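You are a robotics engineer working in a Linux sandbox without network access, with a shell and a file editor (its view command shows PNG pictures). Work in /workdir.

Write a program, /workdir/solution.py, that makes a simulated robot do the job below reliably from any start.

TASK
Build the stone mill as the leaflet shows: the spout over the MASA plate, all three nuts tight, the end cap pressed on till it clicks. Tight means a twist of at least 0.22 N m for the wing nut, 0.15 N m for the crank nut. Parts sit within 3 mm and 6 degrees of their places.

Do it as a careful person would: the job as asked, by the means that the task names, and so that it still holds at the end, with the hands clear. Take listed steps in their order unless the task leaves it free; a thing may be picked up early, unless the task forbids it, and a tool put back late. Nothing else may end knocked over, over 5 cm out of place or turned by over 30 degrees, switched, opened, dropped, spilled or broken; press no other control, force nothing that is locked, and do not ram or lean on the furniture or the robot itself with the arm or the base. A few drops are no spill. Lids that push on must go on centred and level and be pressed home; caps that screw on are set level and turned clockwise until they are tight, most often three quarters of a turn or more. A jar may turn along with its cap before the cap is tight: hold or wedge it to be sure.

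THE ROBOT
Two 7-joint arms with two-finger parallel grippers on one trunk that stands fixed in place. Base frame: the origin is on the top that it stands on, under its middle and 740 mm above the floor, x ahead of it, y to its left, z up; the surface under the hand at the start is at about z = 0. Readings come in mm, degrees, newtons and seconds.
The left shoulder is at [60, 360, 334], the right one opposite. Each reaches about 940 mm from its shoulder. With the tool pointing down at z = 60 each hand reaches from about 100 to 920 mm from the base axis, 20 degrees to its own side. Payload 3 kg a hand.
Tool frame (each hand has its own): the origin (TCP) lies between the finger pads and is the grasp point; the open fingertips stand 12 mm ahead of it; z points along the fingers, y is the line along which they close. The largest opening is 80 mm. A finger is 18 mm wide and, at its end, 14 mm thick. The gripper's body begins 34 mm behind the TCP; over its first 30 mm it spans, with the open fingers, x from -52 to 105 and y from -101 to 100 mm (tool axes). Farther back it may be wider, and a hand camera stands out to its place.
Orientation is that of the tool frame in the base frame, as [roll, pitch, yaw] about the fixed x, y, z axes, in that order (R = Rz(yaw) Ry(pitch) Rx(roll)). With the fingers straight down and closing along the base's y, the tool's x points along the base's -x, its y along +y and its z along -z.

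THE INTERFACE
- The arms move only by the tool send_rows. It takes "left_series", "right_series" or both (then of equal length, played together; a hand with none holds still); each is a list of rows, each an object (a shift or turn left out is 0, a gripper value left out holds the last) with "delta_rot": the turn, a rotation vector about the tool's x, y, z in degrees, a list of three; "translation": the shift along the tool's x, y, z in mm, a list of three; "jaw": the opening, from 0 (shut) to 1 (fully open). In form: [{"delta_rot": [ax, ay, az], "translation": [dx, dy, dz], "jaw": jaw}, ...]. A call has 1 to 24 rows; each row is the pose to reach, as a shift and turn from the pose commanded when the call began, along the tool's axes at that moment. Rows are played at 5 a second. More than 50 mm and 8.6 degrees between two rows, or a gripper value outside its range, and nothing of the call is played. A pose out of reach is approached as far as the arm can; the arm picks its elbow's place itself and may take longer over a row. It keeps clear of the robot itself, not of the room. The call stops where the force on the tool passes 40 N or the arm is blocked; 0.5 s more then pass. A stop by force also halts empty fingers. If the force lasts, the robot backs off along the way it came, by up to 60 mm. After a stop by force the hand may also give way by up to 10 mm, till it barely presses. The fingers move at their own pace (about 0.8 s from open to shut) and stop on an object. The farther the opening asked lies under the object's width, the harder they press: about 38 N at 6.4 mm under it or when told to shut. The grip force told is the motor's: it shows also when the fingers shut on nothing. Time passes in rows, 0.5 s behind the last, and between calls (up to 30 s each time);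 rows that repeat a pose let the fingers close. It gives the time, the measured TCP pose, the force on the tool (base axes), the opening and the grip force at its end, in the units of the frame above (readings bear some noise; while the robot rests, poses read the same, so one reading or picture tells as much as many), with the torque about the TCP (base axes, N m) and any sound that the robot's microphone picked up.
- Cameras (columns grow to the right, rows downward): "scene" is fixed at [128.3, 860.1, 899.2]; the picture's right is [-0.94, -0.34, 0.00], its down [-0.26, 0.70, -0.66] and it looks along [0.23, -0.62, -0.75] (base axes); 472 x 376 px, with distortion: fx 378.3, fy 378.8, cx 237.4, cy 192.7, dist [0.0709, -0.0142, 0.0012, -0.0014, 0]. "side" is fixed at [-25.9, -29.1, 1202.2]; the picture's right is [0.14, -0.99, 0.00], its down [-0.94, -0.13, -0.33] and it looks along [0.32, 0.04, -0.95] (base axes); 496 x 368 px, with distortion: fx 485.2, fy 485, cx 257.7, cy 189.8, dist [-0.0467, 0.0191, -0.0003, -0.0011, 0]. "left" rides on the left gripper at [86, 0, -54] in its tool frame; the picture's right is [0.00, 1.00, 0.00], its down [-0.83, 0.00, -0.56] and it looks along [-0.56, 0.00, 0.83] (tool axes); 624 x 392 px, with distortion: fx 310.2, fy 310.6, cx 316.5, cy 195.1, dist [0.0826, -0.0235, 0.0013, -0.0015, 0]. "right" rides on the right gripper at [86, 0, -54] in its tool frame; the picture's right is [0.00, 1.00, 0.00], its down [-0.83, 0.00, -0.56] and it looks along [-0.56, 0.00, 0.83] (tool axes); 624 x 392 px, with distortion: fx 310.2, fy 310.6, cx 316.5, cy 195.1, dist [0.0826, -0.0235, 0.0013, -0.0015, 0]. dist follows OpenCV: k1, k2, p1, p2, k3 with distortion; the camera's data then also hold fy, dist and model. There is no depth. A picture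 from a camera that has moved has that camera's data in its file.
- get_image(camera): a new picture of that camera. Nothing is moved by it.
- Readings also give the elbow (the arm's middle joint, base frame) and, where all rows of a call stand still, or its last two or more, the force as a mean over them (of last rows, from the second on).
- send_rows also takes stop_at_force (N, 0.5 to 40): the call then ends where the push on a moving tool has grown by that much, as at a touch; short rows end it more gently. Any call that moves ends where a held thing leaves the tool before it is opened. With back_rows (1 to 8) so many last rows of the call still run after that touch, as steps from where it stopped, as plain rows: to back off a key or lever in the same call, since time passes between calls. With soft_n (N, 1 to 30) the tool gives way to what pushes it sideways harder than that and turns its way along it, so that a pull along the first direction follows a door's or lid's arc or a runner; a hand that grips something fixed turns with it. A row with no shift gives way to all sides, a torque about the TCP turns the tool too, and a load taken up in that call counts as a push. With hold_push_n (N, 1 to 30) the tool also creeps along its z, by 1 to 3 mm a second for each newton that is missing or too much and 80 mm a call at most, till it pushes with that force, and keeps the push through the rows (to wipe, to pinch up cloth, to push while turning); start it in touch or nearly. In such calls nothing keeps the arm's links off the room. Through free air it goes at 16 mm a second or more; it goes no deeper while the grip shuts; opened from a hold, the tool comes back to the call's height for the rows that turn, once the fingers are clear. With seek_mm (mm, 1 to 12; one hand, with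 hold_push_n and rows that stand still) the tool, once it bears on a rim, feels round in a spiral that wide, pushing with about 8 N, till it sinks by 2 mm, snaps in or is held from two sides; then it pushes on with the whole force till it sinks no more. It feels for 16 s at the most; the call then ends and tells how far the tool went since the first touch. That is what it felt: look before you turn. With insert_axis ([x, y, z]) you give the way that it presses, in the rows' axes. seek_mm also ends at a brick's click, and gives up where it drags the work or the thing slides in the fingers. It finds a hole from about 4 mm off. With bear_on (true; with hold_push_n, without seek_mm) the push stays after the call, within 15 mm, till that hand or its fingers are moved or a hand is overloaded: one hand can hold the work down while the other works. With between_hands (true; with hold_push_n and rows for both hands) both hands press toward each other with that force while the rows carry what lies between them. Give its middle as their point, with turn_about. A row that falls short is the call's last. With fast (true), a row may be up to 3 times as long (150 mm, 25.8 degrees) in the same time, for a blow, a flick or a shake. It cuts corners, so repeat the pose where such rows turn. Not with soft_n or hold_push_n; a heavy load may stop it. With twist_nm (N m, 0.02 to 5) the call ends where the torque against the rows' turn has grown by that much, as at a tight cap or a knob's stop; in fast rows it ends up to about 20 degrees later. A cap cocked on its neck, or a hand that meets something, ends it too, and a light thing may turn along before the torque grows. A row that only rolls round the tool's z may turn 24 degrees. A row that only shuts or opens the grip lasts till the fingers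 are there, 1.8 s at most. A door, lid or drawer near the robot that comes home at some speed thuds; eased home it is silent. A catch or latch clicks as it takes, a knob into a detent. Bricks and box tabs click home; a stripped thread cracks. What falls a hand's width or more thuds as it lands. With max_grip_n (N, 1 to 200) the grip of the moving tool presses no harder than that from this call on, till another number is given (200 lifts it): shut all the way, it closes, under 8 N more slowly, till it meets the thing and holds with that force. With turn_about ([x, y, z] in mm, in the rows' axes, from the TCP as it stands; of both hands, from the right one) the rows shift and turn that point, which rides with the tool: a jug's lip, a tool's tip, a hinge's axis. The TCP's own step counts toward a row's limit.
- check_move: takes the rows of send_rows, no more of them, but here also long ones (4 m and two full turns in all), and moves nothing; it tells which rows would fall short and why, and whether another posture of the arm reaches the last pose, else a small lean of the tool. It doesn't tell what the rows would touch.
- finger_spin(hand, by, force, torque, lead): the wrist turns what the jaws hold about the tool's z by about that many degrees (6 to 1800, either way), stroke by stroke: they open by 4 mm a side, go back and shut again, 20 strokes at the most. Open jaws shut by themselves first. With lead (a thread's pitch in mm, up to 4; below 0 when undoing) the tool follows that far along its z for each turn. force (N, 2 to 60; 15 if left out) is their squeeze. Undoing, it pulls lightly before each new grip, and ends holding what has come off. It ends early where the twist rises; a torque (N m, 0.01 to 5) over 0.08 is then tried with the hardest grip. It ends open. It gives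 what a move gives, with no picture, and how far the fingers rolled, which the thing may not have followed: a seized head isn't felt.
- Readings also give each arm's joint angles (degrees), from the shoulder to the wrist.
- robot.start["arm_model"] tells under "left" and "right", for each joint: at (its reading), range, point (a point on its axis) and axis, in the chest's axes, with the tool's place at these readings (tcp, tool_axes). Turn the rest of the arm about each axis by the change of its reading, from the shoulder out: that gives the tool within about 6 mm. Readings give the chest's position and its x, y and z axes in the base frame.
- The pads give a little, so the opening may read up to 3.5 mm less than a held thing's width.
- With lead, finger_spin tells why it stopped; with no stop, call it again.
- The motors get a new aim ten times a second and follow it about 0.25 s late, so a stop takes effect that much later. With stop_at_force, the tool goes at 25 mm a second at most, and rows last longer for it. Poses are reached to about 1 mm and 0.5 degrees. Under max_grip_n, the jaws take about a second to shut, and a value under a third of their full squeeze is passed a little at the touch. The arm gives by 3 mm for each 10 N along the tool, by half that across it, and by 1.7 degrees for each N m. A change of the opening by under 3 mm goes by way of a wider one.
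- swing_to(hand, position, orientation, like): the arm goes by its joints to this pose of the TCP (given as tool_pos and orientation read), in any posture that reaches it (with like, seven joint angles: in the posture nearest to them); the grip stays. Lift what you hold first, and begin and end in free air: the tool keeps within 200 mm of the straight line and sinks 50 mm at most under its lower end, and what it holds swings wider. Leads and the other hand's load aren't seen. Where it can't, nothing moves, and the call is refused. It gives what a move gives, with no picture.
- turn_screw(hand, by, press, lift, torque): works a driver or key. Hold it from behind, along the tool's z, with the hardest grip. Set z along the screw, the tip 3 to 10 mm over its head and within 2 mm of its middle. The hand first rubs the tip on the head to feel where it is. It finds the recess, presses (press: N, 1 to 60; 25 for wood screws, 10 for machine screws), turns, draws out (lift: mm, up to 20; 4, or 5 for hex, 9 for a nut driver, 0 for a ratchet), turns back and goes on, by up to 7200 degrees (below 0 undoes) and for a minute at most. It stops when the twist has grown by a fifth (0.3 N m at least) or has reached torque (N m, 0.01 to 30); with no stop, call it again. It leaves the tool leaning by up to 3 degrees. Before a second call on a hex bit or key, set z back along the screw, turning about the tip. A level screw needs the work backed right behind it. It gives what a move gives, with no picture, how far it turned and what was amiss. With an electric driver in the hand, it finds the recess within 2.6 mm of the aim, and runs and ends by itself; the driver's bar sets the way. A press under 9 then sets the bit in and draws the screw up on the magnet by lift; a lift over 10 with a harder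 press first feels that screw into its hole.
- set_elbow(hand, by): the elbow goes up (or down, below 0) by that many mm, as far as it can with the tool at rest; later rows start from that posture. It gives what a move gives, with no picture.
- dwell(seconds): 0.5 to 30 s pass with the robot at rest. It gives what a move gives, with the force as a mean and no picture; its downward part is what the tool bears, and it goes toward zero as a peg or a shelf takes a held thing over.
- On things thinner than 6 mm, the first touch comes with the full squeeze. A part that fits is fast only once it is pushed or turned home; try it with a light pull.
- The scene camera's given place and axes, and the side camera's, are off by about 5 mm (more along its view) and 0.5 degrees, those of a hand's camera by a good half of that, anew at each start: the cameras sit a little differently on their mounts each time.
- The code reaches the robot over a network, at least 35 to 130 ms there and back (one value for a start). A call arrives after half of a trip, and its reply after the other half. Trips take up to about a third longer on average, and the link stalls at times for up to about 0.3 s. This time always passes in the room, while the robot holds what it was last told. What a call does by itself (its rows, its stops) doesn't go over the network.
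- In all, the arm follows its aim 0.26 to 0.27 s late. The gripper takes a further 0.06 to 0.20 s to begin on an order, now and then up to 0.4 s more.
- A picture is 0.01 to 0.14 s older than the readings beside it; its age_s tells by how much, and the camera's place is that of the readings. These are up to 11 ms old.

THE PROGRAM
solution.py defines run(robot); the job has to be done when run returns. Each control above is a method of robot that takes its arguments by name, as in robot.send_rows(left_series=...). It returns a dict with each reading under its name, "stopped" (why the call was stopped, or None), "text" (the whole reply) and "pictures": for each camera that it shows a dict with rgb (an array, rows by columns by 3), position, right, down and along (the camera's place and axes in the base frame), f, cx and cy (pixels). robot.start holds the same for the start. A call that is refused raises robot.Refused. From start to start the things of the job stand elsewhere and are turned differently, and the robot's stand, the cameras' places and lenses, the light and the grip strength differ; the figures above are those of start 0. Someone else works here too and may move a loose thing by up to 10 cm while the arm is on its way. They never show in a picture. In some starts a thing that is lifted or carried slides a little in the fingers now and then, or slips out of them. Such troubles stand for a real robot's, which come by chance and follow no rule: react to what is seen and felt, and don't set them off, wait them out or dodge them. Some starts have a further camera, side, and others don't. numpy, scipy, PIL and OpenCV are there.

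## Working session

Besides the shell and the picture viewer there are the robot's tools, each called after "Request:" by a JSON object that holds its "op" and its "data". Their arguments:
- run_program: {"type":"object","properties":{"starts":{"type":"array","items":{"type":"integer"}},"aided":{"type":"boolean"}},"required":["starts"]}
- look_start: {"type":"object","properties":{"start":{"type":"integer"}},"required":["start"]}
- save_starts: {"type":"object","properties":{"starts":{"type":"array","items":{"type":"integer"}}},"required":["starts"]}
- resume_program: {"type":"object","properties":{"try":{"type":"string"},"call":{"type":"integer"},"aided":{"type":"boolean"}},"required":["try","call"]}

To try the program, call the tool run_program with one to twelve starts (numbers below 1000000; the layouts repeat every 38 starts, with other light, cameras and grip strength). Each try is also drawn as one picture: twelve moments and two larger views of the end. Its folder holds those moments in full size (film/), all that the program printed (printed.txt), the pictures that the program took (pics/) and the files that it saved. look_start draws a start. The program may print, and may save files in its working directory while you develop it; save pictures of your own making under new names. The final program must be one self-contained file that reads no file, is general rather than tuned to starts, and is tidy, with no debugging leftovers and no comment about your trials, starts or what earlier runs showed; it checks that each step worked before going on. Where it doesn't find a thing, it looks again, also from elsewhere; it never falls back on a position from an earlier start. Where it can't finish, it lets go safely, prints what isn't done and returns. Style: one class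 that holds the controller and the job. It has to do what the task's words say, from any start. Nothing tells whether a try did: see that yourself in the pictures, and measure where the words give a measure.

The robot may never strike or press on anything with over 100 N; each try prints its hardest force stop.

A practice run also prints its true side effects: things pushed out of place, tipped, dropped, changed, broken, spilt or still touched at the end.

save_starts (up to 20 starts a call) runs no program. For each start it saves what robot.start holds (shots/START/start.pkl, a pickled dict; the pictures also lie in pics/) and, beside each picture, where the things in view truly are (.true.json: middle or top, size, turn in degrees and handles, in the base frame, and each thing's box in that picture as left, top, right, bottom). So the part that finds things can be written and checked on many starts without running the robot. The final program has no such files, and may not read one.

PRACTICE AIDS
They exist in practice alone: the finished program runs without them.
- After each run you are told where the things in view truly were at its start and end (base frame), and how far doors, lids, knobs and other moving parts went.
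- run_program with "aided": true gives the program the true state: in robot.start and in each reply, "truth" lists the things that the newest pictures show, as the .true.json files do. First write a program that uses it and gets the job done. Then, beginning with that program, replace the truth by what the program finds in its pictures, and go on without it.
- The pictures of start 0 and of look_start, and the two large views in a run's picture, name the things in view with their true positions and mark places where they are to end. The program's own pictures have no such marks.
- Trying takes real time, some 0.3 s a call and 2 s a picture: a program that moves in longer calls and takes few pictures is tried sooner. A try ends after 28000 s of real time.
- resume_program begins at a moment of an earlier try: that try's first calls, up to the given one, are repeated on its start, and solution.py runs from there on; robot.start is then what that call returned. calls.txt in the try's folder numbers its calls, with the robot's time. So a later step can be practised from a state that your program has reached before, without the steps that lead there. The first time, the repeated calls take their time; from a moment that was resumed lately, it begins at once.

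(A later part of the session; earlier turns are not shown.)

```bash
cd /workdir; cat src/a_geom.py src/b_parts.py src/c_arm.py
```

```text
"""Builds the stone mill of the leaflet with two arms and their hand cameras.

Lengths are in mm, angles in degrees, poses are 4x4 matrices in the base frame.
A part's own frame has z along its hole and its origin in its underside.
"""
from contextlib import suppress
from itertools import product
from types import SimpleNamespace as Record

import cv2
import numpy as np
from scipy import ndimage
from scipy.sparse.csgraph import dijkstra
from scipy.spatial.transform import Rotation

inv, norm = np.linalg.inv, np.linalg.norm


# ---------------------------------------------------------------- poses

def shift(x=0.0, y=0.0, z=0.0):
    pose = np.eye(4)
    pose[:3, 3] = x, y, z
    return pose


def turn(x=0.0, y=0.0, z=0.0):
    """The pose turned by a rotation vector."""
    pose = np.eye(4)
    pose[:3, :3] = Rotation.from_rotvec([x, y, z], degrees=True).as_matrix()
    return pose


def twist(six):
    return shift(*six[:3]) @ turn(*six[3:6])


def untwist(pose):
    return np.r_[pose[:3, 3], Rotation.from_matrix(pose[:3, :3]).as_rotvec(degrees=True)]


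def apply(pose, points):
    return np.asarray(points, float) @ pose[:3, :3].T + pose[:3, 3]


def unit(vectors):
    return vectors / np.maximum(norm(vectors, axis=-1, keepdims=True), 1e-9)


def yaw_of(pose):
    return np.degrees(np.arctan2(pose[1, 0], pose[0, 0]))


def tilt_of(pose):
    return np.degrees(np.arccos(np.clip(pose[2, 2], -1, 1)))


def wrap(angle, period=360.0):
    return (angle + period / 2) % period - period / 2


def raised(pose, height):
    return shift(z=height) @ pose


def between(start, end, share):
    return start @ twist(share * untwist(inv(start) @ end))


DOWN = turn(y=180)
MOUNT = shift(86, 0, -54) @ turn(z=90) @ turn(x=-34.23)


# ---------------------------------------------------------------- solids

def loft(sections, y=0.0, hole=False):
    """A solid through sections (z, x of the middle, half length, half width, radius)."""
    return Record(sections=np.array(sections, float), y=y, hole=hole)


def lathe(profile, x=0.0, y=0.0, hole=False):
    """A round solid through (z, radius) pairs."""
    return loft([(z, x, 0, 0, r) for z, r in profile], y, hole)


def square(profile, hole=False):
    """A square solid through (z, half side) pairs."""
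    return loft([(z, 0, h, h, 0) for z, h in profile], 0.0, hole)


def block(xs, ys, zs, hole=False):
    section = (np.mean(xs), np.ptp(xs) / 2, np.ptp(ys) / 2, 0)
    return loft([(z, *section) for z in zs], np.mean(ys), hole)


def solid(*lofts):
    """A shape made by adding and cutting away the lofts in turn."""
    corners = []
    for piece in lofts:
        z, x, hx, hy, r = piece.sections.T
        if not piece.hole:
            corners += [(min(x - hx - r), piece.y - max(hy + r), z[0]),
                        (max(x + hx + r), piece.y + max(hy + r), z[-1])]
    low, high = np.min(corners, 0), np.max(corners, 0)
    return Record(lofts=lofts, low=low, high=high, middle=(low + high) / 2, edges=None)


def loft_distance(piece, points):
    zs, xs, hxs, hys, rs = piece.sections.T
    z = points[..., 2]
    a = np.abs(points[..., 0] - np.interp(z, zs, xs)) - np.interp(z, zs, hxs)
    b = np.abs(points[..., 1] - piece.y) - np.interp(z, zs, hys)
    side = (np.hypot(np.maximum(a, 0), np.maximum(b, 0)) + np.minimum(np.maximum(a, b), 0)
            - np.interp(z, zs, rs))
    slopes = (np.abs(np.diff(hxs + rs)) + np.abs(np.diff(xs))) / np.diff(zs)
    if slopes.any():
        segment = np.clip(np.searchsorted(zs, z) - 1, 0, len(slopes) - 1)
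        side = side / np.hypot(1, np.minimum(slopes, 1.5))[segment]
    ends = np.maximum(zs[0] - z, z - zs[-1])
    return np.hypot(np.maximum(side, 0), np.maximum(ends, 0)) + np.minimum(np.maximum(side, ends), 0)


def distance(shape, points):
    """Signed distance of points, given in the shape's frame, from its surface."""
    result = np.inf
    for piece in shape.lofts:
        gap = loft_distance(piece, points)
        result = np.maximum(result, -gap) if piece.hole else np.minimum(result, gap)
    return result


def body_distance(bodies, points, reach):
    """Distance of points from the nearest (shape, pose); exact only up to reach."""
    result = np.full(points.shape[:-1], 1e3)
    for shape, pose in bodies:
        local = (points - pose[:3, 3]) @ pose[:3, :3]
        near = np.maximum(shape.low - local, local - shape.high).max(-1) < reach
        if near.any():
            result[near] = np.minimum(result[near], distance(shape, local[near]))
    return result


def row_of_balls(start, end, radius, spacing=None):
    start, end = np.array(start, float), np.array(end, float)
    count = int(np.ceil(norm(end - start) / (spacing or radius))) + 1
    return np.c_[np.linspace(start, end, count), np.full(count, radius)]


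# ---------------------------------------------------------------- the parts

def bore(profile, make=lathe, through=True):
    """A hole that opens upward and, if through, downward too."""
    (low, first), (high, last) = profile[0], profile[-1]
    return make([(low - 20, first)] * through + list(profile) + [(high + 20, last)], hole=True)


def post(y):
    return [lathe([(18, 15.7), (21.5, 15.7), (29, 9), (133, 8.7), (136.4, 10.8), (140, 10.8)], y=y),
            lathe([(140, 3.9), (164, 3.9), (165, 3.1)], y=y)]


def wing(side):
    return loft([(3.2, side * 7.5, 1.5, 2, 0), (11.3, side * 11.5, 5.5, 2, 0), (14.8, side * 13, 5, 2, 0),
                 (20.7, side * 15.3, 2.5, 2, 0)])


POST_Y = 112
BASE = solid(block((-85, 85), (-135, 135), (0, 18)), square([(18, 16), (31, 16)]), square([(31, 14.8), (34, 14.8)]),
             *post(POST_Y), *post(-POST_Y), bore([(4, 6.35), (31, 6.35)], through=False), bore([(31, 7.4), (34, 7.4)], through=False),
             *[lathe([(18, 5.5), (19, 5.3)], x, y) for x, y in product((-68, 68), (-118, 118))])
TROUGH = solid(lathe([(0, 79.6), (24, 79.6)]), block((-108, -70), (-21, 21), (0, 24)),
               bore([(3.5, 76.6), (24, 76.6)], through=False), block((-130, -60), (-18, 18), (3.5, 24, 44), hole=True),
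               bore([(0, 16.5), (3.5, 16.5)], square))
BED = solid(lathe([(0, 55.1), (30.2, 55.1)]), bore([(0, 16.7), (30.2, 16.7)], square))
SPINDLE = solid(lathe([(0, 4.5), (2.5, 6), (49, 6)]), square([(49, 6), (122, 6), (124, 5)]), lathe([(124, 6), (162, 6)]),
                square([(162, 4.2), (178, 4.2)]), lathe([(178, 3), (190, 3)]))
RUNNER = solid(lathe([(0, 55), (22.7, 55), (25.9, 49.1), (26.7, 26)]), lathe([(26, 25.9), (42.4, 25.9), (43.6, 24)]),
               bore([(0, 21), (43.6, 21)]), block((-21.5, 21.5), (-4.9, 4.9), (2, 13.9)), square([(2, 10.3), (14, 10.3)]),
               bore([(2, 7.1), (14, 7.1)], square))
WORM = solid(lathe([(0, 12.2), (45, 12.2)]), lathe([(45, 11), (50, 11)]), bore([(0, 6.65), (50, 6.65)], square))
HOPPER = solid(lathe([(0, 29.5), (18.5, 29.5), (50, 58.9), (54, 58.9)]), bore([(0, 26.3), (18.5, 26.3), (50, 54.4), (54, 54.4)]))
BRIDGE = solid(block((-125.5, 125.5), (-13, 13), (0, 12)), lathe([(0, 21), (12, 21)]), bore([(0, 9.1), (12, 9.1)]),
               *[lathe([(z, 4.1) for z in (-20, 0, 12, 32)], x, hole=True) for x in (-POST_Y, POST_Y)])
BUSH = solid(lathe([(0, 7.8), (2.5, 7.8)]), lathe([(2.5, 9), (13, 9)]), lathe([(13, 14), (22, 14)]), bore([(0, 6.2), (22, 6.2)]))
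WING_NUT = solid(lathe([(0, 8.9), (12, 7.55)]), wing(1), wing(-1), bore([(0, 4.1), (12, 4.1)]))
CRANK_ARM = 75.5
CRANK = solid(lathe([(0, 12), (18, 12)]), block((-CRANK_ARM, 0), (-8, 8), (0, 9.3)),
              lathe([(0, 12), (9.3, 12)], -CRANK_ARM), lathe([(9.3, 3.75), (72.3, 3.75), (73.3, 2.8)], -CRANK_ARM),
              bore([(0, 4.5), (18, 4.5)], square))
CRANK_NUT = solid(lathe([(0, 8.5), (5.5, 8.5)]), lathe([(5.5, 13), (16, 13)]), bore([(0, 3), (16, 3)]))
GRIP_PROFILE, GRIP_FOOT = np.array([(0, 10.5), (8, 12.6), (28, 13.8), (47, 12.3), (55.3, 10.5)]), 9.5
GRIP = solid(lathe(GRIP_PROFILE), bore([(0, 5), (55.3, 5)]))
CRANK_WITH_GRIP = solid(lathe(GRIP_PROFILE + (GRIP_FOOT, 0), -CRANK_ARM), *CRANK.lofts)
CAP = solid(lathe([(0, 8.4), (1.2, 9.4), (13.6, 9.4), (15.8, 5.7)]))
LEAFLET = solid(block((-96, 96), (-210, 210), (0, 3)), loft([(0, -94, 2, 210, 0), (265, 56, 2, 210, 0)]),
                loft([(0, 0, 90, 140, 0), (200, 25, 5, 140, 0)]))
SPINDLE_FOOT, CRANK_FOOT = 4.0, 163.7
NUT_HOME = {"wing nut": 151.7, "crank nut": 182.3}
NUT_LEAD = {"wing nut": 1.25, "crank nut": 1.0}
ON_PIN = ("grip", "end cap")
DROOP = 4.0
UNSEEN = solid(block((150, 900), (-1200, 1400), (0, 280)))
NEIGHBOURS = ((610, 110), (690, 280))
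ORDER = ("trough", "bed stone", "spindle", "runner stone", "feed worm", "hopper", "bridge", "bush", "first wing nut",
         "second wing nut", "crank", "crank nut", "grip", "end cap")
KEEP_FREE = solid(block((-150, 110), (-135, 135), (0, 50)))


# ---------------------------------------------------------------- the arms

def hand_balls():
    """Balls (x, y, z, radius) in the tool frame that fill the gripper without its fingers."""
    rows = [row_of_balls((x, -92, -39), (x, 92, -39), 5, 7) for x in (-14, 0, 14)]
    rows += [row_of_balls((0, -81, -56), (0, 81, -56), 21, 14),
             row_of_balls((0, -77, -78), (0, 77, -78), 25, 20),
             row_of_balls((0, -75, -104), (0, 75, -104), 28, 30),
             row_of_balls((0, 0, -95), (0, 0, -95), 33),
             row_of_balls((0, -76, -130), (0, 76, -130), 24, 40),
             row_of_balls((0, 0, -135), (0, 0, -245), 49, 22),
             row_of_balls((30, 0, -94), (76, 0, -75), 5, 6),
             row_of_balls((87, 0, -66), (87, 0, -66), 16)]
    rows += [row_of_balls((x, -10, z), (x, 10, z), 4, 7)
             for x, z in ((72, -66), (83, -60), (93, -53), (101, -67), (-47, -46), (-47, -58),
                          (-47, -68), (-47, -77), (-36, -46))]
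    return np.vstack(rows)


def finger_balls():
    """Balls in the tool frame that fill both fingers when they are shut."""
    tip = [(x, y, z, 3) for x, y, z in product((-6, 0, 6), (3, 11), (TIP - 3, 3, -3))]
    shank = [(x, y, z, 5.5) for x in (-4.5, 4.5) for y, z in ((13, -10), (17, -17), (20, -24), (20, -31))]
    return np.vstack([tip + shank, np.array(tip + shank) * (1, -1, 1, 1)])


TIP = 12.0
READY = (-15.0, 0.0, 115.0, 0.0, 80.0)
HAND_BALLS, FINGER_BALLS = hand_balls(), finger_balls()


def placed_fingers(poses, openings):
    spread = np.sign(FINGER_BALLS[:, 1:2]) * poses[:, None, :3, 1] * np.reshape(openings, (-1, 1, 1)) / 2
    return placed_balls(poses, FINGER_BALLS) + spread


def make_arm(model, chest):
    """The arm's chain and balls round its links, from the robot's own description."""
    points = apply(chest, model["point"])
    axes = unit(np.array(model["axis"]) @ chest[:3, :3].T)
    tool = np.eye(4)
    tool[:3, :3] = Rotation.from_matrix(np.array(model["tool_axes"]).T).as_matrix()
    tool[:3, 3] = model["tcp"]
    shoulder, upper, elbow, wrist = points[0], points[2], points[3], points[4]
    fore = axes[4] * np.sign(axes[4] @ (wrist - elbow))
    strap = -np.sign(shoulder[1]) * axes[5]
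    links = [(1, row_of_balls(shoulder - 65 * axes[1], shoulder + 65 * axes[1], 66)),
             (1, row_of_balls(between_points(shoulder, upper, 0.3), upper, 64)),
             (3, row_of_balls(elbow - 55 * axes[3], elbow + 55 * axes[3], 62)),
             (3, row_of_balls(wrist - 350 * fore, wrist - 200 * fore, 60, 50)),
             (4, row_of_balls(wrist - 160 * fore + 55 * strap, wrist - 50 * fore + 88 * strap, 44, 37)),
             (4, row_of_balls(wrist, wrist + 80 * strap, 56, 40))]
    limits = np.array(model["range"], float).T
    limits[1, 3] -= 2
    return Record(at=np.array(model["at"]), limits=limits, points=points, axes=axes,
                  cross=np.cross(np.eye(3), axes[:, None]), tool=chest @ tool, shoulder=shoulder,
                  side=np.sign(shoulder[1]), balls=np.vstack([b for _, b in links]),
                  ball_link=np.concatenate([[k] * len(b) for k, b in links]))


def between_points(start, end, share):
    return start + share * (end - start)


def link_motions(arm, joints):
    """How far each link has moved from its described place: (n, 7, 4, 4) for joints (n, 7)."""
    angle = np.radians(joints - arm.at)[..., None, None]
    rotation = np.eye(3) + np.sin(angle) * arm.cross + (1 - np.cos(angle)) * (arm.cross @ arm.cross)
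    motions = np.tile(np.eye(4), (len(joints), 7, 1, 1))
    motions[..., :3, :3] = rotation
    motions[..., :3, 3] = arm.points - (rotation @ arm.points[..., None])[..., 0]
    for k in range(1, 7):
        motions[:, k] = motions[:, k - 1] @ motions[:, k]
    return motions


def tool_poses(arm, joints):
    return link_motions(arm, np.atleast_2d(joints))[:, 6] @ arm.tool


def placed_balls(poses, balls):
    """Middles (n, m, 3) of balls that ride with each of the poses."""
    return balls[:, :3] @ poses[:, :3, :3].transpose(0, 2, 1) + poses[:, None, :3, 3]


def link_balls(arm, joints):
    motions = link_motions(arm, joints)[:, arm.ball_link]
    return (motions[..., :3, :3] @ arm.balls[:, :3, None])[..., 0] + motions[..., :3, 3]


def joint_room(arm, joints):
    return np.minimum(joints - arm.limits[0], arm.limits[1] - joints)


def solve_joints(arm, goals, seeds, rounds=25, comfort=0.0):
    """Joints near the seeds that reach the goal poses, and whether they do."""
    joints = np.array(seeds, float)
    for step in range(rounds + 1):
        motions = link_motions(arm, joints)
        tool = motions[:, 6] @ arm.tool
        twists = Rotation.from_matrix(goals[:, :3, :3] @ tool[:, :3, :3].transpose(0, 2, 1)).as_rotvec()
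        error = np.c_[(goals[:, :3, 3] - tool[:, :3, 3]) / 300, twists]
        if step == rounds:
            return joints, norm(error, axis=1) < 0.003
        axes = (motions[..., :3, :3] @ arm.axes[..., None])[..., 0]
        points = (motions[..., :3, :3] @ arm.points[..., None])[..., 0] + motions[..., :3, 3]
        rates = np.concatenate([np.cross(axes, tool[:, None, :3, 3] - points) / 300, axes], 2)
        jacobian = rates.transpose(0, 2, 1)
        push = np.radians(np.maximum(25 + arm.limits[0] - joints, 0) - np.maximum(25 + joints - arm.limits[1], 0))
        push *= comfort * (step < rounds - 4)
        error -= (jacobian @ push[..., None])[..., 0]
        damping = (1e-4 + 0.03 * (error ** 2).sum(1))[:, None, None] * np.eye(6)
        change = (rates @ np.linalg.solve(jacobian @ rates + damping, error[..., None]))[..., 0] + push
        change *= np.minimum(1, 0.5 / np.maximum(np.abs(change).max(1, keepdims=True), 1e-9))
        joints = np.clip(joints + np.degrees(change), arm.limits[0] + 2, arm.limits[1] - 2)


def posture_seeds(arm, goals):
    """First guesses (n, k, 7) of the joints for each goal, with the elbow and the wrist in several places."""
    wrist = goals[:, :3, 3] - 207 * goals[:, :3, 2] - arm.shoulder
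    bearing = -arm.side * np.degrees(np.arctan2(wrist[:, 1], wrist[:, 0]))
    lean = np.interp(norm(wrist[:, :2], axis=1), (200, 450, 750), (-10, 10, 60))
    bend = np.interp(norm(wrist, axis=1), (250, 500, 720), (165, 120, 50))
    seeds = []
    for swivel, roll, flex in ((0, 0, 60), (0, 70, 60), (0, -70, 60), (55, 0, 60), (-55, 0, 60), (55, 90, 60), (-55, -90, 60),
                               (-90, 70, 60), (90, -70, 60), (0, 140, 0), (0, -140, 0)):
        seed = np.c_[bearing - 0.7 * swivel, lean + 0.25 * abs(swivel) + (60 - flex) / 3, 0 * lean + swivel, bend,
                     np.tile((roll, flex, -45), (len(goals), 1))]
        rest = inv(tool_poses(arm, seed)) @ goals
        spin = np.degrees(np.arctan2(rest[:, 1, 0] - rest[:, 0, 1], rest[:, 0, 0] + rest[:, 1, 1]))
        seed[:, 6] += spin * np.sign(arm.axes[6] @ arm.tool[:3, 2])
        seeds.append(np.clip(seed, arm.limits[0] + 10, arm.limits[1] - 10))
    return np.stack(seeds, 1)


def posture_cost(arm, joints):
    """Low for a posture with a raised elbow and room at every joint."""
    cramped = (np.maximum(22 - joint_room(arm, joints), 0) ** 2).sum(-1) / 100
    return (cramped + (joints[..., 2] / 90) ** 2 + (joints[..., 4] / 110) ** 2
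            + (np.maximum(45 - joints[..., 3], 0) / 12) ** 2 + (np.minimum(joints[..., 1], 0) / 60) ** 2)


HAND_HULL = np.vstack([row_of_balls((0, -70, -70), (0, 70, -70), 42, 35), row_of_balls((0, -35, -8), (0, 35, -8), 25, 35),
                       row_of_balls((0, 0, -135), (0, 0, -245), 50, 55), row_of_balls((0, -70, -125), (0, 70, -125), 32, 140),
                       row_of_balls((87, 0, -66), (87, 0, -66), 22)])
POLE = solid(lathe([(0, 52), (85, 52)]), block((-115, 58), (-28, 28), (85, 118)),
             loft([(110, 0, 0, 0, 22), (850, -165, 0, 0, 22)]), block((-200, -70), (-70, 70), (830, 940)))
PEDESTAL = solid(lathe([(0, 76), (60, 70), (140, 58), (280, 58)]),
                 loft([(0, -70, 55, 65, 30), (90, -45, 35, 35, 30), (140, -10, 20, 20, 30)]))
PEDESTAL_GUARD = solid(lathe([(0, 106), (420, 106)]))
KEEP_OFF = 136.0


def ball_gaps(middles, radii, other_middles, other_radii):
    """The least gap between two sets of balls, for each of n placings."""
    apart = norm(middles[:, :, None] - other_middles[:, None], axis=-1)
    return (apart - radii[:, None] - other_radii).min((1, 2))
```

```bash
cd /workdir; cat src/d_vision.py src/e_find.py
```

```text
# ---------------------------------------------------------------- pictures and edges

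FINGER = solid(loft([(-36, 20, 9, 12, 0), (-24, 18, 9, 11.5, 0), (-6, 7.5, 8.5, 10, 0), (12, 7, 8, 9.5, 0)]))
OPPONENT = np.array([[0.3, 0.5, 0.2], [0.9, -0.9, 0.0], [0.4, 0.4, -0.8]], np.float32)


def make_view(picture, opening):
    """A picture with its lens, and the camera's pose as it is told."""
    told = shift(*picture["position"])
    told[:3, :3] = Rotation.from_matrix(np.c_[picture["right"], picture["down"], picture["along"]]).as_matrix()
    rgb = np.ascontiguousarray(picture["rgb"][..., :3])
    return Record(rgb=rgb, told=told, camera=told, tool=told @ inv(MOUNT), opening=opening, tints=None,
                  tones=cv2.GaussianBlur(rgb.astype(np.float32) @ OPPONENT.T, (0, 0), 0.6),
                  focal=np.array([picture["f"], picture.get("fy", picture["f"])], float),
                  centre=np.array([picture["cx"], picture["cy"]], float),
                  lens=np.array(picture.get("dist", np.zeros(5)), float))


def project(view, points):
    """Pixels of points given in the camera's frame."""
    flat = np.clip(points[..., :2] / np.maximum(points[..., 2:], 1), -1.6, 1.6)
    x, y = flat[..., 0], flat[..., 1]
    k1, k2, p1, p2, k3 = view.lens
    r = np.minimum(x * x + y * y, 2)
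    gain = 1 + r * (k1 + r * (k2 + r * k3))
    bent = np.stack([x * gain + 2 * p1 * x * y + p2 * (r + 2 * x * x),
                     y * gain + 2 * p2 * x * y + p1 * (r + 2 * y * y)], -1)
    return bent * view.focal + view.centre


def pixels_of(view, points):
    return project(view, apply(inv(view.camera), points))


def rays_of(view, pixels):
    matrix = np.array([[view.focal[0], 0, view.centre[0]], [0, view.focal[1], view.centre[1]], [0, 0, 1]])
    flat = cv2.undistortPoints(np.asarray(pixels, float).reshape(-1, 1, 2), matrix, view.lens)[:, 0]
    return np.c_[flat, np.ones(len(flat))] @ view.camera[:3, :3].T


def on_level(view, pixels, height):
    """Where the pixels' rays meet the level plane at this height."""
    rays, eye = rays_of(view, pixels), view.camera[:3, 3]
    return eye + rays * ((height - eye[2]) / np.minimum(rays[:, 2:], -1e-3))


def table_points(view):
    """Where each pixel's ray meets the level of the table top."""
    height, width = view.rgb.shape[:2]
    pixels = np.stack(np.meshgrid(np.arange(1.5, width, 4), np.arange(1.5, height, 4)), -1)
    return cv2.resize(on_level(view, pixels, 0).reshape(*pixels.shape[:2], 3), (width, height))


def in_picture(view, pixels, border=3):
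    size = np.array(view.rgb.shape[1::-1])
    return ((pixels > border) & (pixels < size - 1 - border)).all(-1)


def sample(image, pixels):
    """The image's values at pixels (n, m, 2)."""
    maps = pixels.astype(np.float32)
    return cv2.remap(image, maps[..., 0], maps[..., 1], cv2.INTER_LINEAR, borderMode=cv2.BORDER_REPLICATE)


def finger_bodies(tool, opening):
    return [(FINGER, tool @ turn(z=angle) @ shift(opening / 2)) for angle in (90, -90)]


def outline(piece, section, spacing):
    """Points round one section of a loft, with their tangents."""
    z, x, hx, hy, r = section
    if hx == hy == 0:
        angle = np.linspace(0, 2 * np.pi, max(12, int(2 * np.pi * r / spacing)), endpoint=False) + 0.05
        c, s = np.cos(angle), np.sin(angle)
        return np.c_[x + r * c, piece.y + r * s, 0 * c + z], np.c_[-s, c, 0 * c]
    sides = [line((x - hx, piece.y + k * (hy + r), z), (x + hx, piece.y + k * (hy + r), z), spacing) for k in (-1, 1)]
    sides += [line((x + k * (hx + r), piece.y - hy, z), (x + k * (hx + r), piece.y + hy, z), spacing) for k in (-1, 1)]
    return tuple(np.vstack(part) for part in zip(*sides))


def line(start, end, spacing):
    start, end = np.array(start, float), np.array(end, float)
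    count = max(1, int(round(norm(end - start) / spacing)))
    shares = (np.arange(count)[:, None] + 0.5) / count
    return start + shares * (end - start), np.tile(unit(end - start), (count, 1))


def creases(shape):
    """The shape's sharp edges: points, tangents, the normals of both faces and the inner angle."""
    if shape.edges is None:
        pieces = []
        for piece in shape.lofts:
            spacing = np.clip(piece.sections[:, 2:].max() / 8, 1.2, 5)
            pieces += [outline(piece, section, spacing) for section in piece.sections]
            if not piece.sections[:, 4].any():
                for a, b in product((-1, 1), repeat=2):
                    corners = [(x + a * hx, piece.y + b * hy, z) for z, x, hx, hy, _ in piece.sections]
                    pieces += [line(p, q, spacing) for p, q in zip(corners, corners[1:])]
        points, tangents = (np.vstack(part) for part in zip(*pieces))
        across = unit(np.cross(tangents, (0.31, 0.57, 0.76)))
        basis = np.stack([across, np.cross(tangents, across)], 1)

        def direction(angle):
            return np.stack([np.cos(angle), np.sin(angle)], -1) @ basis

        angles = np.arange(60) * np.pi / 30
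        inside = distance(shape, points[:, None] + 0.25 * direction(angles[None])) < 0
        begins = inside & ~np.roll(inside, 1, 1)
        first, span = angles[begins.argmax(1)] - np.pi / 60, inside.mean(1) * 2 * np.pi
        normals = direction(np.c_[first - np.pi / 2, first + span + np.pi / 2])
        keep = (begins.sum(1) == 1) & (np.abs(span - np.pi) > 0.15)
        shape.edges = points[keep], tangents[keep], normals[keep], np.degrees(span[keep])
    return shape.edges


def contours(shape, eye):
    """Points, tangents and normals where the round sides turn away from the eye."""
    found = [np.zeros((3, 0, 3))]
    for piece in shape.lofts:
        if piece.hole or piece.sections[:, 2:4].any():
            continue
        for (z0, x, _, _, r0), (z1, _, _, _, r1) in zip(piece.sections, piece.sections[1:]):
            z, r = line((z0, r0, 0), (z1, r1, 0), np.clip((z1 - z0) / 14, 1.2, 4))[0].T[:2]
            slope, dx, dy = (r1 - r0) / (z1 - z0), eye[0] - x, eye[1] - piece.y
            cosine = (r0 + slope * (eye[2] - z0)) / max(np.hypot(dx, dy), 1e-6)
            for side in (-1, 1) * bool(abs(cosine) < 1):
                angle = np.arctan2(dy, dx) + side * np.arccos(cosine)
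                c, s, ones = np.cos(angle), np.sin(angle), np.ones((len(z), 1))
                found.append(np.array([np.c_[x + r * c, piece.y + r * s, z], ones * unit(np.array([slope * c, slope * s, 1])),
                                       ones * unit(np.array([c, s, -slope]))]))
    points, tangents, normals = np.concatenate(found, 1)
    keep = distance(shape, points + 0.2 * normals) > 0.05
    keep &= distance(shape, points - 0.2 * normals) < 0
    return points[keep], tangents[keep], normals[keep]


def unhidden(points, eye, bodies):
    """Which points the eye sees past the bodies."""
    rays, ranges = unit(eye - points), norm(eye - points, axis=1)
    clear = np.ones(len(points), bool)
    for shape, pose in bodies:
        origin, ray = (points - pose[:3, 3]) @ pose[:3, :3], rays @ pose[:3, :3]
        ends = (np.array([shape.low, shape.high])[:, None] - origin) / np.where(np.abs(ray) < 1e-9, 1e-9, ray)
        gone, last = np.maximum(ends.min(0).max(1), 0.6), np.minimum(ends.max(0).min(1), ranges)
        for _ in range(40):
            going = np.flatnonzero(clear & (gone < last))
            if not len(going):
                break
            gap = distance(shape, origin[going] + gone[going, None] * ray[going])
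            clear[going[gap < 0]] = False
            gone[going] += np.maximum(gap, 1.2)
    return clear


def seen_edges(view, shape, seen_as, others=()):
    """Points, tangents and weights of the edges that show of a shape at this pose in the camera's frame."""
    eye = inv(seen_as)[:3, 3]
    points, tangents, normals, inner = creases(shape)
    facing = (normals * unit(eye - points)[:, None]).sum(-1) > 0.03
    sharpness = np.clip((np.abs(inner - 180) - 25) / 65, 0, 1)
    weights = np.where(inner < 180, np.where(facing.all(1), 0.7 * sharpness, facing.any(1)),
                       0.3 * sharpness * facing.all(1))
    weights = weights * np.where(points[:, 2] < shape.low[2] + 0.1, 0.5, 1)
    more_points, more_tangents, more_normals = contours(shape, eye)
    outward = np.vstack([unit(normals.sum(1)), more_normals])
    points, tangents = np.vstack([points, more_points]), np.vstack([tangents, more_tangents])
    weights = np.r_[weights, np.ones(len(more_points))]
    weights *= np.minimum(1.3 * norm(np.cross(tangents, unit(eye - points)), axis=1), 1)
    keep = (weights > 0.1) & in_picture(view, project(view, apply(seen_as, points)))
    back = inv(view.camera @ seen_as)
    bodies = [(shape, np.eye(4))] + [(other, back @ pose) for other, pose in others]
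    keep[keep] = unhidden(points[keep] + 0.3 * outward[keep], eye, bodies)
    return points[keep], tangents[keep], weights[keep]


def edge_pixels(view, points, tangents, seen_as):
    """Pixels of edge points and the unit normals of the edges in the picture."""
    pixels = project(view, apply(seen_as, points))
    along = unit(project(view, apply(seen_as, points + 0.1 * tangents)) - pixels)
    return pixels, along[..., ::-1] * (1, -1)


def edge_profiles(view, pixels, normals, reach):
    """Offsets along the normals, and how strong an edge of that direction lies at each."""
    offsets = np.arange(-reach - 1, reach + 1.01, 0.5)
    spots = pixels[:, None] + offsets[:, None] * normals[:, None]
    before, middle, after = (sample(view.tones, spots + k * normals[:, None, ::-1] * (1, -1)) for k in (-1, 0, 1))
    tones = (before + middle + after) / 3
    level = ndimage.uniform_filter1d(tones[..., 0], 9, axis=1)[:, 1:-1] + 25
    across = norm(tones[:, 2:] - tones[:, :-2], axis=2)
    return offsets[1:-1], np.maximum(across - 0.25 * norm(after - before, axis=2)[:, 1:-1], 0) / level


def edge_merits(view, pixels, normals, reach):
    """Offsets along the normals, how surely an edge lies at each (0 to 1), and the profiles that tell so."""
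    offsets, strength = edge_profiles(view, pixels, normals, reach)
    left, middle, right = strength[:, :-2], strength[:, 1:-1], strength[:, 2:]
    merit = middle ** 2 / (middle ** 2 + 0.04 ** 2) * (middle >= left) * (middle > right)
    return offsets[1:-1], merit, (left, middle, right)


def nearest_edges(view, pixels, normals, reach):
    """For each pixel the offset of the likeliest edge within reach, and its strength from 0 to 1."""
    offsets, merit, profiles = edge_merits(view, pixels, normals, reach)
    best = (merit * (profiles[1] + 0.1) ** 0.3 * np.exp(-(offsets / (0.8 * reach)) ** 2)).argmax(1)
    a, b, c, merit = (values[np.arange(len(best)), best] for values in (*profiles, merit))
    return offsets[best] + 0.25 * np.clip((c - a) / np.maximum(2 * b - a - c, 1e-6), -1, 1), merit


def search_edges(sights, seen_as, spread):
    """The values, anywhere within the spread, that lay the most edges onto edges: a narrowing random search."""
    random, skip = np.random.default_rng(0), sum(len(sight[1]) for sight in sights) // 400 + 1
    sights = [(view, *(part[::skip] for part in edges)) for view, *edges in sights]
    poses = [seen_as(0.01 * step) for step in np.vstack([0 * spread, np.diag(spread)])]
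    lines = [edge_pixels(view, points, tangents, pose) for (view, points, tangents, _), pose in zip(sights, poses[0])]
    slopes = np.hstack([[100 * ((project(sight[0], apply(moved[k], sight[1])) - pixels) * normals).sum(1) for moved in poses[1:]]
                        for k, (sight, (pixels, normals)) in enumerate(zip(sights, lines))]).astype(np.float32)
    reach = int(np.clip(2.5 * np.percentile(norm(slopes, axis=0), 80), 3, 40))
    merits = [edge_merits(sight[0], *line, reach) for sight, line in zip(sights, lines)]
    merit = np.vstack([m * np.minimum(profiles[1] / 0.25, 1) ** 0.3 for _, m, profiles in merits])
    weights, middle = np.concatenate([sight[3] for sight in sights]), merit.shape[1] // 2
    shape = np.linalg.eigh(slopes * weights @ slopes.T / weights.sum())
    best, step = np.zeros((1, len(spread))), 1e3
    for blur in np.geomspace(max(reach / 9, 1.2), 0.8, 4):
        bell = np.exp(-(np.arange(-int(4 * blur), int(4 * blur) + 1) / (2 * blur)) ** 2)
        near = np.exp(ndimage.grey_dilation(np.log(merit + 1e-3), structure=np.log(bell)[None], mode="constant", cval=-7))
        near = np.pad(near * weights[:, None] / weights.sum(), ((0, 0), (1, 1)))
        sizes = np.minimum(1.1, step / np.sqrt(np.maximum(shape[0], 1e-9)))
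        trials = np.vstack([best, best[random.integers(len(best), size=1500)]
                            + random.normal(size=(1500, len(spread))) * sizes @ shape[1].T])
        cells = np.clip(2 * (trials.astype(np.float32) @ slopes) + middle + 1.5, 0, near.shape[1] - 1).astype(np.int32)
        scores = near.ravel()[cells + near.shape[1] * np.arange(len(near))].sum(1) - (trials ** 2).sum(1) / 100
        best, step = trials[np.argsort(-scores)[:20]], 0.7 * blur
    return best[0] * spread


def fit_edges(sights, seen_as, spread, reaches, start=0.0):
    """Finds the values that lay edges best onto pictures.

    sights holds (view, edge points, tangents, weights); seen_as(values) gives each sight's pose in its
    camera's frame. The values are expected within spread of zero. Returns them with the
    share of each sight's edges that is borne out.
    """
    spread = np.array(spread, float)
    values = np.zeros(len(spread)) + start
    used = [k for k, sight in enumerate(sights) if len(sight[1])]

    def match(reach):
        poses = seen_as(values)
        for k in used:
            view, points, tangents, weights = sights[k]
            pixels, normals = edge_pixels(view, points, tangents, poses[k])
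            offsets, merit = nearest_edges(view, pixels, normals, reach)
            yield k, pixels + offsets[:, None] * normals, normals, weights * merit, offsets

    for reach in np.repeat(reaches, 2) if used else ():
        matches = list(match(reach))

        def misses(trial):
            poses = seen_as(trial)
            return np.concatenate([((project(sights[k][0], apply(poses[k], sights[k][1])) - found) * normals).sum(1)
                                   for k, found, normals, _, _ in matches])

        trust = np.concatenate([m[3] for m in matches])
        miss = misses(values)
        slopes = np.array([misses(values + 0.01 * step) - miss for step in np.eye(len(values))]).T / 0.01
        change = np.zeros(len(values))
        for _ in range(5):
            weight = 0.25 * trust / (1 + ((miss + slopes @ change) / (0.3 * reach)) ** 2) ** 2
            change = -np.linalg.solve(slopes.T @ (weight[:, None] * slopes) + np.diag(spread ** -2.0),
                                      slopes.T @ (weight * miss) + values / spread ** 2)
        values = values + change
    support = np.zeros(len(sights))
    for k, _, _, trust, offsets in match(2):
        support[k] = (trust * np.exp(-(offsets / 0.9) ** 2)).sum() / (sights[k][3].sum() + 1)
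    return values, support


def viewpoint(target, away, elevation=90.0, bearing=0.0):
    """The tool pose whose camera looks at the target from so far away, facing along the bearing."""
    facing = turn(z=bearing) @ turn(y=elevation - 55.77) @ DOWN @ MOUNT
    facing[:3, 3] = np.array(target) - away * facing[:3, 2]
    return facing @ inv(MOUNT)


# ---------------------------------------------------------------- colours, and finding things by them

GREY, RED, BRASS, HANDLE, BOARD = (-0.21, 0.34), (0.55, 0.26), (0.05, -0.5), (0.14, -0.17), (0.11, 0.14)
GLARE = (-0.24, 0.15)
CELL = 2.0
ON_TABLE = (3, 3, 0.01, 0.01, 0.01, 5)
NEAR_TABLE = (1.5, 1.5, 1.2, 0.01, 0.01, 2)
SNUG = (0.5, 0.3, 0.5, 0.5, 0.7, 0.7)


def tints_of(view):
    """Each pixel's redness, blueness and lightness, as logarithms, compared with the table top."""
    if view.tints is None:
        red, green, blue = cv2.split(np.log(cv2.GaussianBlur(view.rgb.astype(np.float32), (0, 0), 0.7) + 4))
        tints = np.dstack([red - green, blue - green, green])
        table = np.array([0.27, -0.45, 5.0], np.float32)
        for tolerance in (0.2, 0.1, 0.06):
            wooden = tints[(np.abs(tints[..., :2] - table[:2]) < tolerance).all(2)]
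            if len(wooden) > 3000:
                table = np.median(wooden, 0)
        view.tints = tints - table
    return view.tints


def share_of(tints, colours):
    """How much of one of the colours there is in each tint, from 0 (bare table) to 1."""
    shares = []
    for a, b in colours:
        along = (tints[..., 0] * a + tints[..., 1] * b) / (a * a + b * b)
        beside = (tints[..., 0] * b - tints[..., 1] * a) / (a * a + b * b) / np.maximum(along, 0.7)
        share = np.clip(1.5 * along - 0.25, 0, 1) * np.exp(-(beside / 0.55) ** 4)
        shares.append(np.clip(tints[..., 2] / 0.12 - 1, 0, 1) * (tints[..., 0] < -0.08) if (a, b) == GLARE else share)
    return np.max(shares, 0)


def bare_table(view):
    tints = tints_of(view)
    return (np.abs(tints[..., 0] - 0.01) < 0.065) & (np.abs(tints[..., 1] + 0.02) < 0.13) & (tints[..., 2] > -0.8)


def covered(view, bodies, margin=2):
    """The pixels behind the bodies, holes and all."""
    mask = np.zeros(view.rgb.shape[:2], np.uint8)
    for shape, pose in bodies:
        for piece in (p for p in shape.lofts if not p.hole):
            rings = [apply(inv(view.camera) @ pose, outline(piece, section, 8)[0]) for section in piece.sections]
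            for points in map(np.vstack, zip(rings, rings[1:])):
                points = np.linspace(points, points.mean(0), 4)[:3].reshape(-1, 3)
                if (points[:, 2] > 10).any():
                    cv2.fillConvexPoly(mask, cv2.convexHull(project(view, points[points[:, 2] > 10]).astype(np.int32)), 1)
    return cv2.dilate(mask, np.ones((2 * margin + 1,) * 2, np.uint8)) > 0


def table_grid(xs, ys, cell=CELL):
    return np.stack(np.meshgrid(np.arange(*xs, cell), np.arange(*ys, cell), [0.0], indexing="ij"), -1)[:, :, 0]


def level_map(views, images, grid, height):
    """The mean of the views' images, laid onto a level plane, and how well each cell was seen."""
    total, weights = 0, 1e-6
    for view, image in zip(views, images):
        local = apply(inv(view.camera), grid + (0, 0, height))
        pixels = project(view, local)
        weight = in_picture(view, pixels) * (local[..., 2] > 30) * sample(view.open.astype(np.float32), pixels)
        weight = weight * (abs(view.camera[2, 3] - height) / norm(local, axis=-1)) ** 6
        total, weights = total + weight * sample(image.astype(np.float32), pixels), weights + weight
    return (total / weights).astype(np.float32), weights


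def footprint(shape, rest):
    """A filter for level maps that answers to the shape's outline from above, as it rests on the table."""
    corners = apply(rest, list(product(*zip(shape.low, shape.high))))
    half = CELL * np.ceil(norm(corners[:, :2], axis=1).max() / CELL + 5)
    grid = table_grid((-half, half + 1), (-half, half + 1))
    inside = np.any([distance(shape, apply(inv(rest), grid + (0, 0, z))) < 0.5
                     for z in np.arange(1, corners[:, 2].max(), 4)], 0)
    away = ndimage.distance_transform_edt(~inside)
    around = (away > 1) & (away < 5)
    return (inside / inside.sum() - around / around.sum()).astype(np.float32)


def likely_places(evidence, grid, shape, rest, period, count, allowed=True):
    """The poses at which the shape's footprint matches a level map best."""
    kernel = footprint(shape, rest)
    middle = (len(kernel) - 1) / 2
    yaws = np.arange(0, max(period, 1), np.clip(300 / middle, 4, 20))
    best, best_yaw = np.full(evidence.shape, -1, np.float32), np.zeros(evidence.shape, np.float32)
    for yaw in yaws:
        turned = cv2.warpAffine(kernel, cv2.getRotationMatrix2D((middle, middle), yaw, 1), kernel.shape)
        answer = cv2.filter2D(evidence, -1, turned, borderType=cv2.BORDER_CONSTANT)
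        best_yaw[answer > best] = yaw
        best = np.maximum(best, answer)
    peaks = np.argwhere((best == ndimage.maximum_filter(best, 9)) & (best > 0.1) & allowed)
    peaks = peaks[np.argsort(-best[tuple(peaks.T)])[:count]]
    return [shift(*grid[i, j]) @ turn(z=best_yaw[i, j]) @ rest for i, j in peaks]


def overlap(views, shape, pose, colours):
    """How well the shape's silhouette and the colours' patches agree, from 0 to 1."""
    both, either = 0.0, 1e-6
    for view in views:
        corners = apply(inv(view.camera) @ pose, list(product(*zip(shape.low, shape.high))))
        spots = np.clip(project(view, corners), 0, view.rgb.shape[1::-1])
        low, high = spots.min(0) - 5, spots.max(0) + 5
        pixels = np.stack(np.meshgrid(*np.linspace(low, high, 36).T), -1).reshape(-1, 2)
        usable = in_picture(view, pixels) & (sample(view.open.astype(np.float32), pixels[None])[0] > 0.5)
        if usable.sum() < 100:
            continue
        inside = np.zeros(len(pixels), bool)
        inside[usable] = ~unhidden(on_level(view, pixels[usable], -1), view.camera[:3, 3], [(shape, pose)])
        near = usable & ndimage.binary_dilation(inside.reshape(36, 36), iterations=5).ravel()
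        if near.any():
            shares = share_of(sample(tints_of(view), pixels[near][None])[0], colours)
            both, either = both + np.minimum(shares, inside[near]).sum(), either + np.maximum(shares, inside[near]).sum()
    return both / (either + 20)


def fit_pose(views, shape, pose, spread, others=(), pivot=None, searches=2):
    """The pose near the given one that fits the edges in the views best, and the share of edges borne out.

    spread tells how far it may shift and turn along the axes of the pivot, a level frame if left out.
    """
    frame, spread = shift(*pose[:3, 3]) if pivot is None else pivot, np.array(spread, float)
    before, after, values = np.array([inv(view.camera) @ frame for view in views]), inv(frame) @ pose, np.zeros(6)
    for stage in range(searches + 1):
        sights = [(view, *seen_edges(view, shape, ahead @ twist(values) @ after, finger_bodies(view.tool, view.opening) + list(others)))
                  for view, ahead in zip(views, before)]
        shown = [k for k, sight in enumerate(sights) if len(sight[1]) > 5]
        if not shown:
            return pose, 0.0
        sights = [sights[k] for k in shown]
        if stage < searches:
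            values = values + search_edges(sights, lambda six: before[shown] @ twist(values + six) @ after, spread / 2 ** stage)
    values, support = fit_edges(sights, lambda six: before[shown] @ twist(six) @ after, spread, (2.5, 1.5), values)
    return frame @ twist(values) @ after, np.average(support, weights=[sight[3].sum() for sight in sights])


def pad_edges(opening):
    """Points, tangents and weights of the outline of both dark finger pads, in the tool's frame."""
    corners = [(9, 0, 9.1), (9, 9, 9.1), (9, 9, -6), (9, 8, -6), (-9, 8, -6), (-9, 0, -6), (-9, 0, 1)]
    lines = [line(*ends, 0.7) for k, ends in enumerate(zip(corners, corners[1:])) if k != 2]
    points, tangents = (np.vstack([part[1:-1] for part in parts]) for parts in zip(*lines))
    points[:, 1] += opening / 2
    mirror = np.array([1, -1, 1])
    return np.vstack([points, points * mirror]), np.vstack([tangents, tangents * -mirror]), np.ones(2 * len(points))


def pad_view(views):
    """One camera's views merged into a view in which only its own fingers stay sharp."""
    merged = Record(**vars(views[0]))
    merged.tones = np.mean([view.tones for view in views], 0)
    return merged


def rough_mount(view):
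    """The camera's shift on its mount, to a millimetre, from where the dark pads lie in its picture."""
    points, tangents, _ = pad_edges(view.opening)
    shifts = np.array(list(product(np.arange(-8, 8.1, 0.5), np.arange(-8, 8.1, 0.5), range(-12, 13))))
    local, normals = apply(inv(MOUNT), points), edge_pixels(view, points, tangents, inv(MOUNT))[1]
    light, contrasts = np.log(view.tones[..., 0] + 10), []
    for some in np.array_split(shifts, 10):
        pixels = project(view, local - some[:, None])
        contrasts.append(np.clip(sample(light, pixels + 2 * normals) - sample(light, pixels - 2 * normals), -0.5, 0.5).mean(1))
    return shift(*shifts[np.abs(np.concatenate(contrasts)).argmax()])


def not_bare(views, points):
    """Which points have no bare table behind them in any of the views, and whether two views saw them."""
    solid_there, seen = np.ones(points.shape[:-1], bool), np.zeros(points.shape[:-1], int)
    for view in views:
        local = apply(inv(view.camera), points)
        pixels = project(view, local)
        inside = in_picture(view, pixels) & (local[..., 2] > 30)
        solid_there &= ~(inside & (sample(view.bare, pixels) > 0.5))
        seen += inside & (sample(view.open.astype(np.float32), pixels) > 0.5)
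    return solid_there, seen > 1


def large_patches(views, grid):
    """The cells in or by patches that are too large for a small part, and in which no view shows the table top."""
    for view in views:
        view.bare = cv2.erode((bare_table(view) & view.open).astype(np.float32), np.ones((3, 3)))
    hidden = not_bare(views, grid + (0, 0, 4))[0].astype(np.uint8)
    large = cv2.morphologyEx(hidden, cv2.MORPH_OPEN, cv2.getStructuringElement(cv2.MORPH_ELLIPSE, (23, 23)))
    return cv2.dilate(large, np.ones((5, 5), np.uint8)) > 0


def best_views(views, point, count):
    """The views that show the point, nearest first."""
    showing = []
    for view in views:
        local = apply(inv(view.camera), [point])
        pixel = project(view, local)
        if local[0, 2] > 30 and in_picture(view, pixel, 8)[0] and view.open[int(pixel[0, 1]), int(pixel[0, 0])]:
            showing.append((norm(local), view))
    return [view for _, view in sorted(showing, key=lambda pair: pair[0])[:count]]
```

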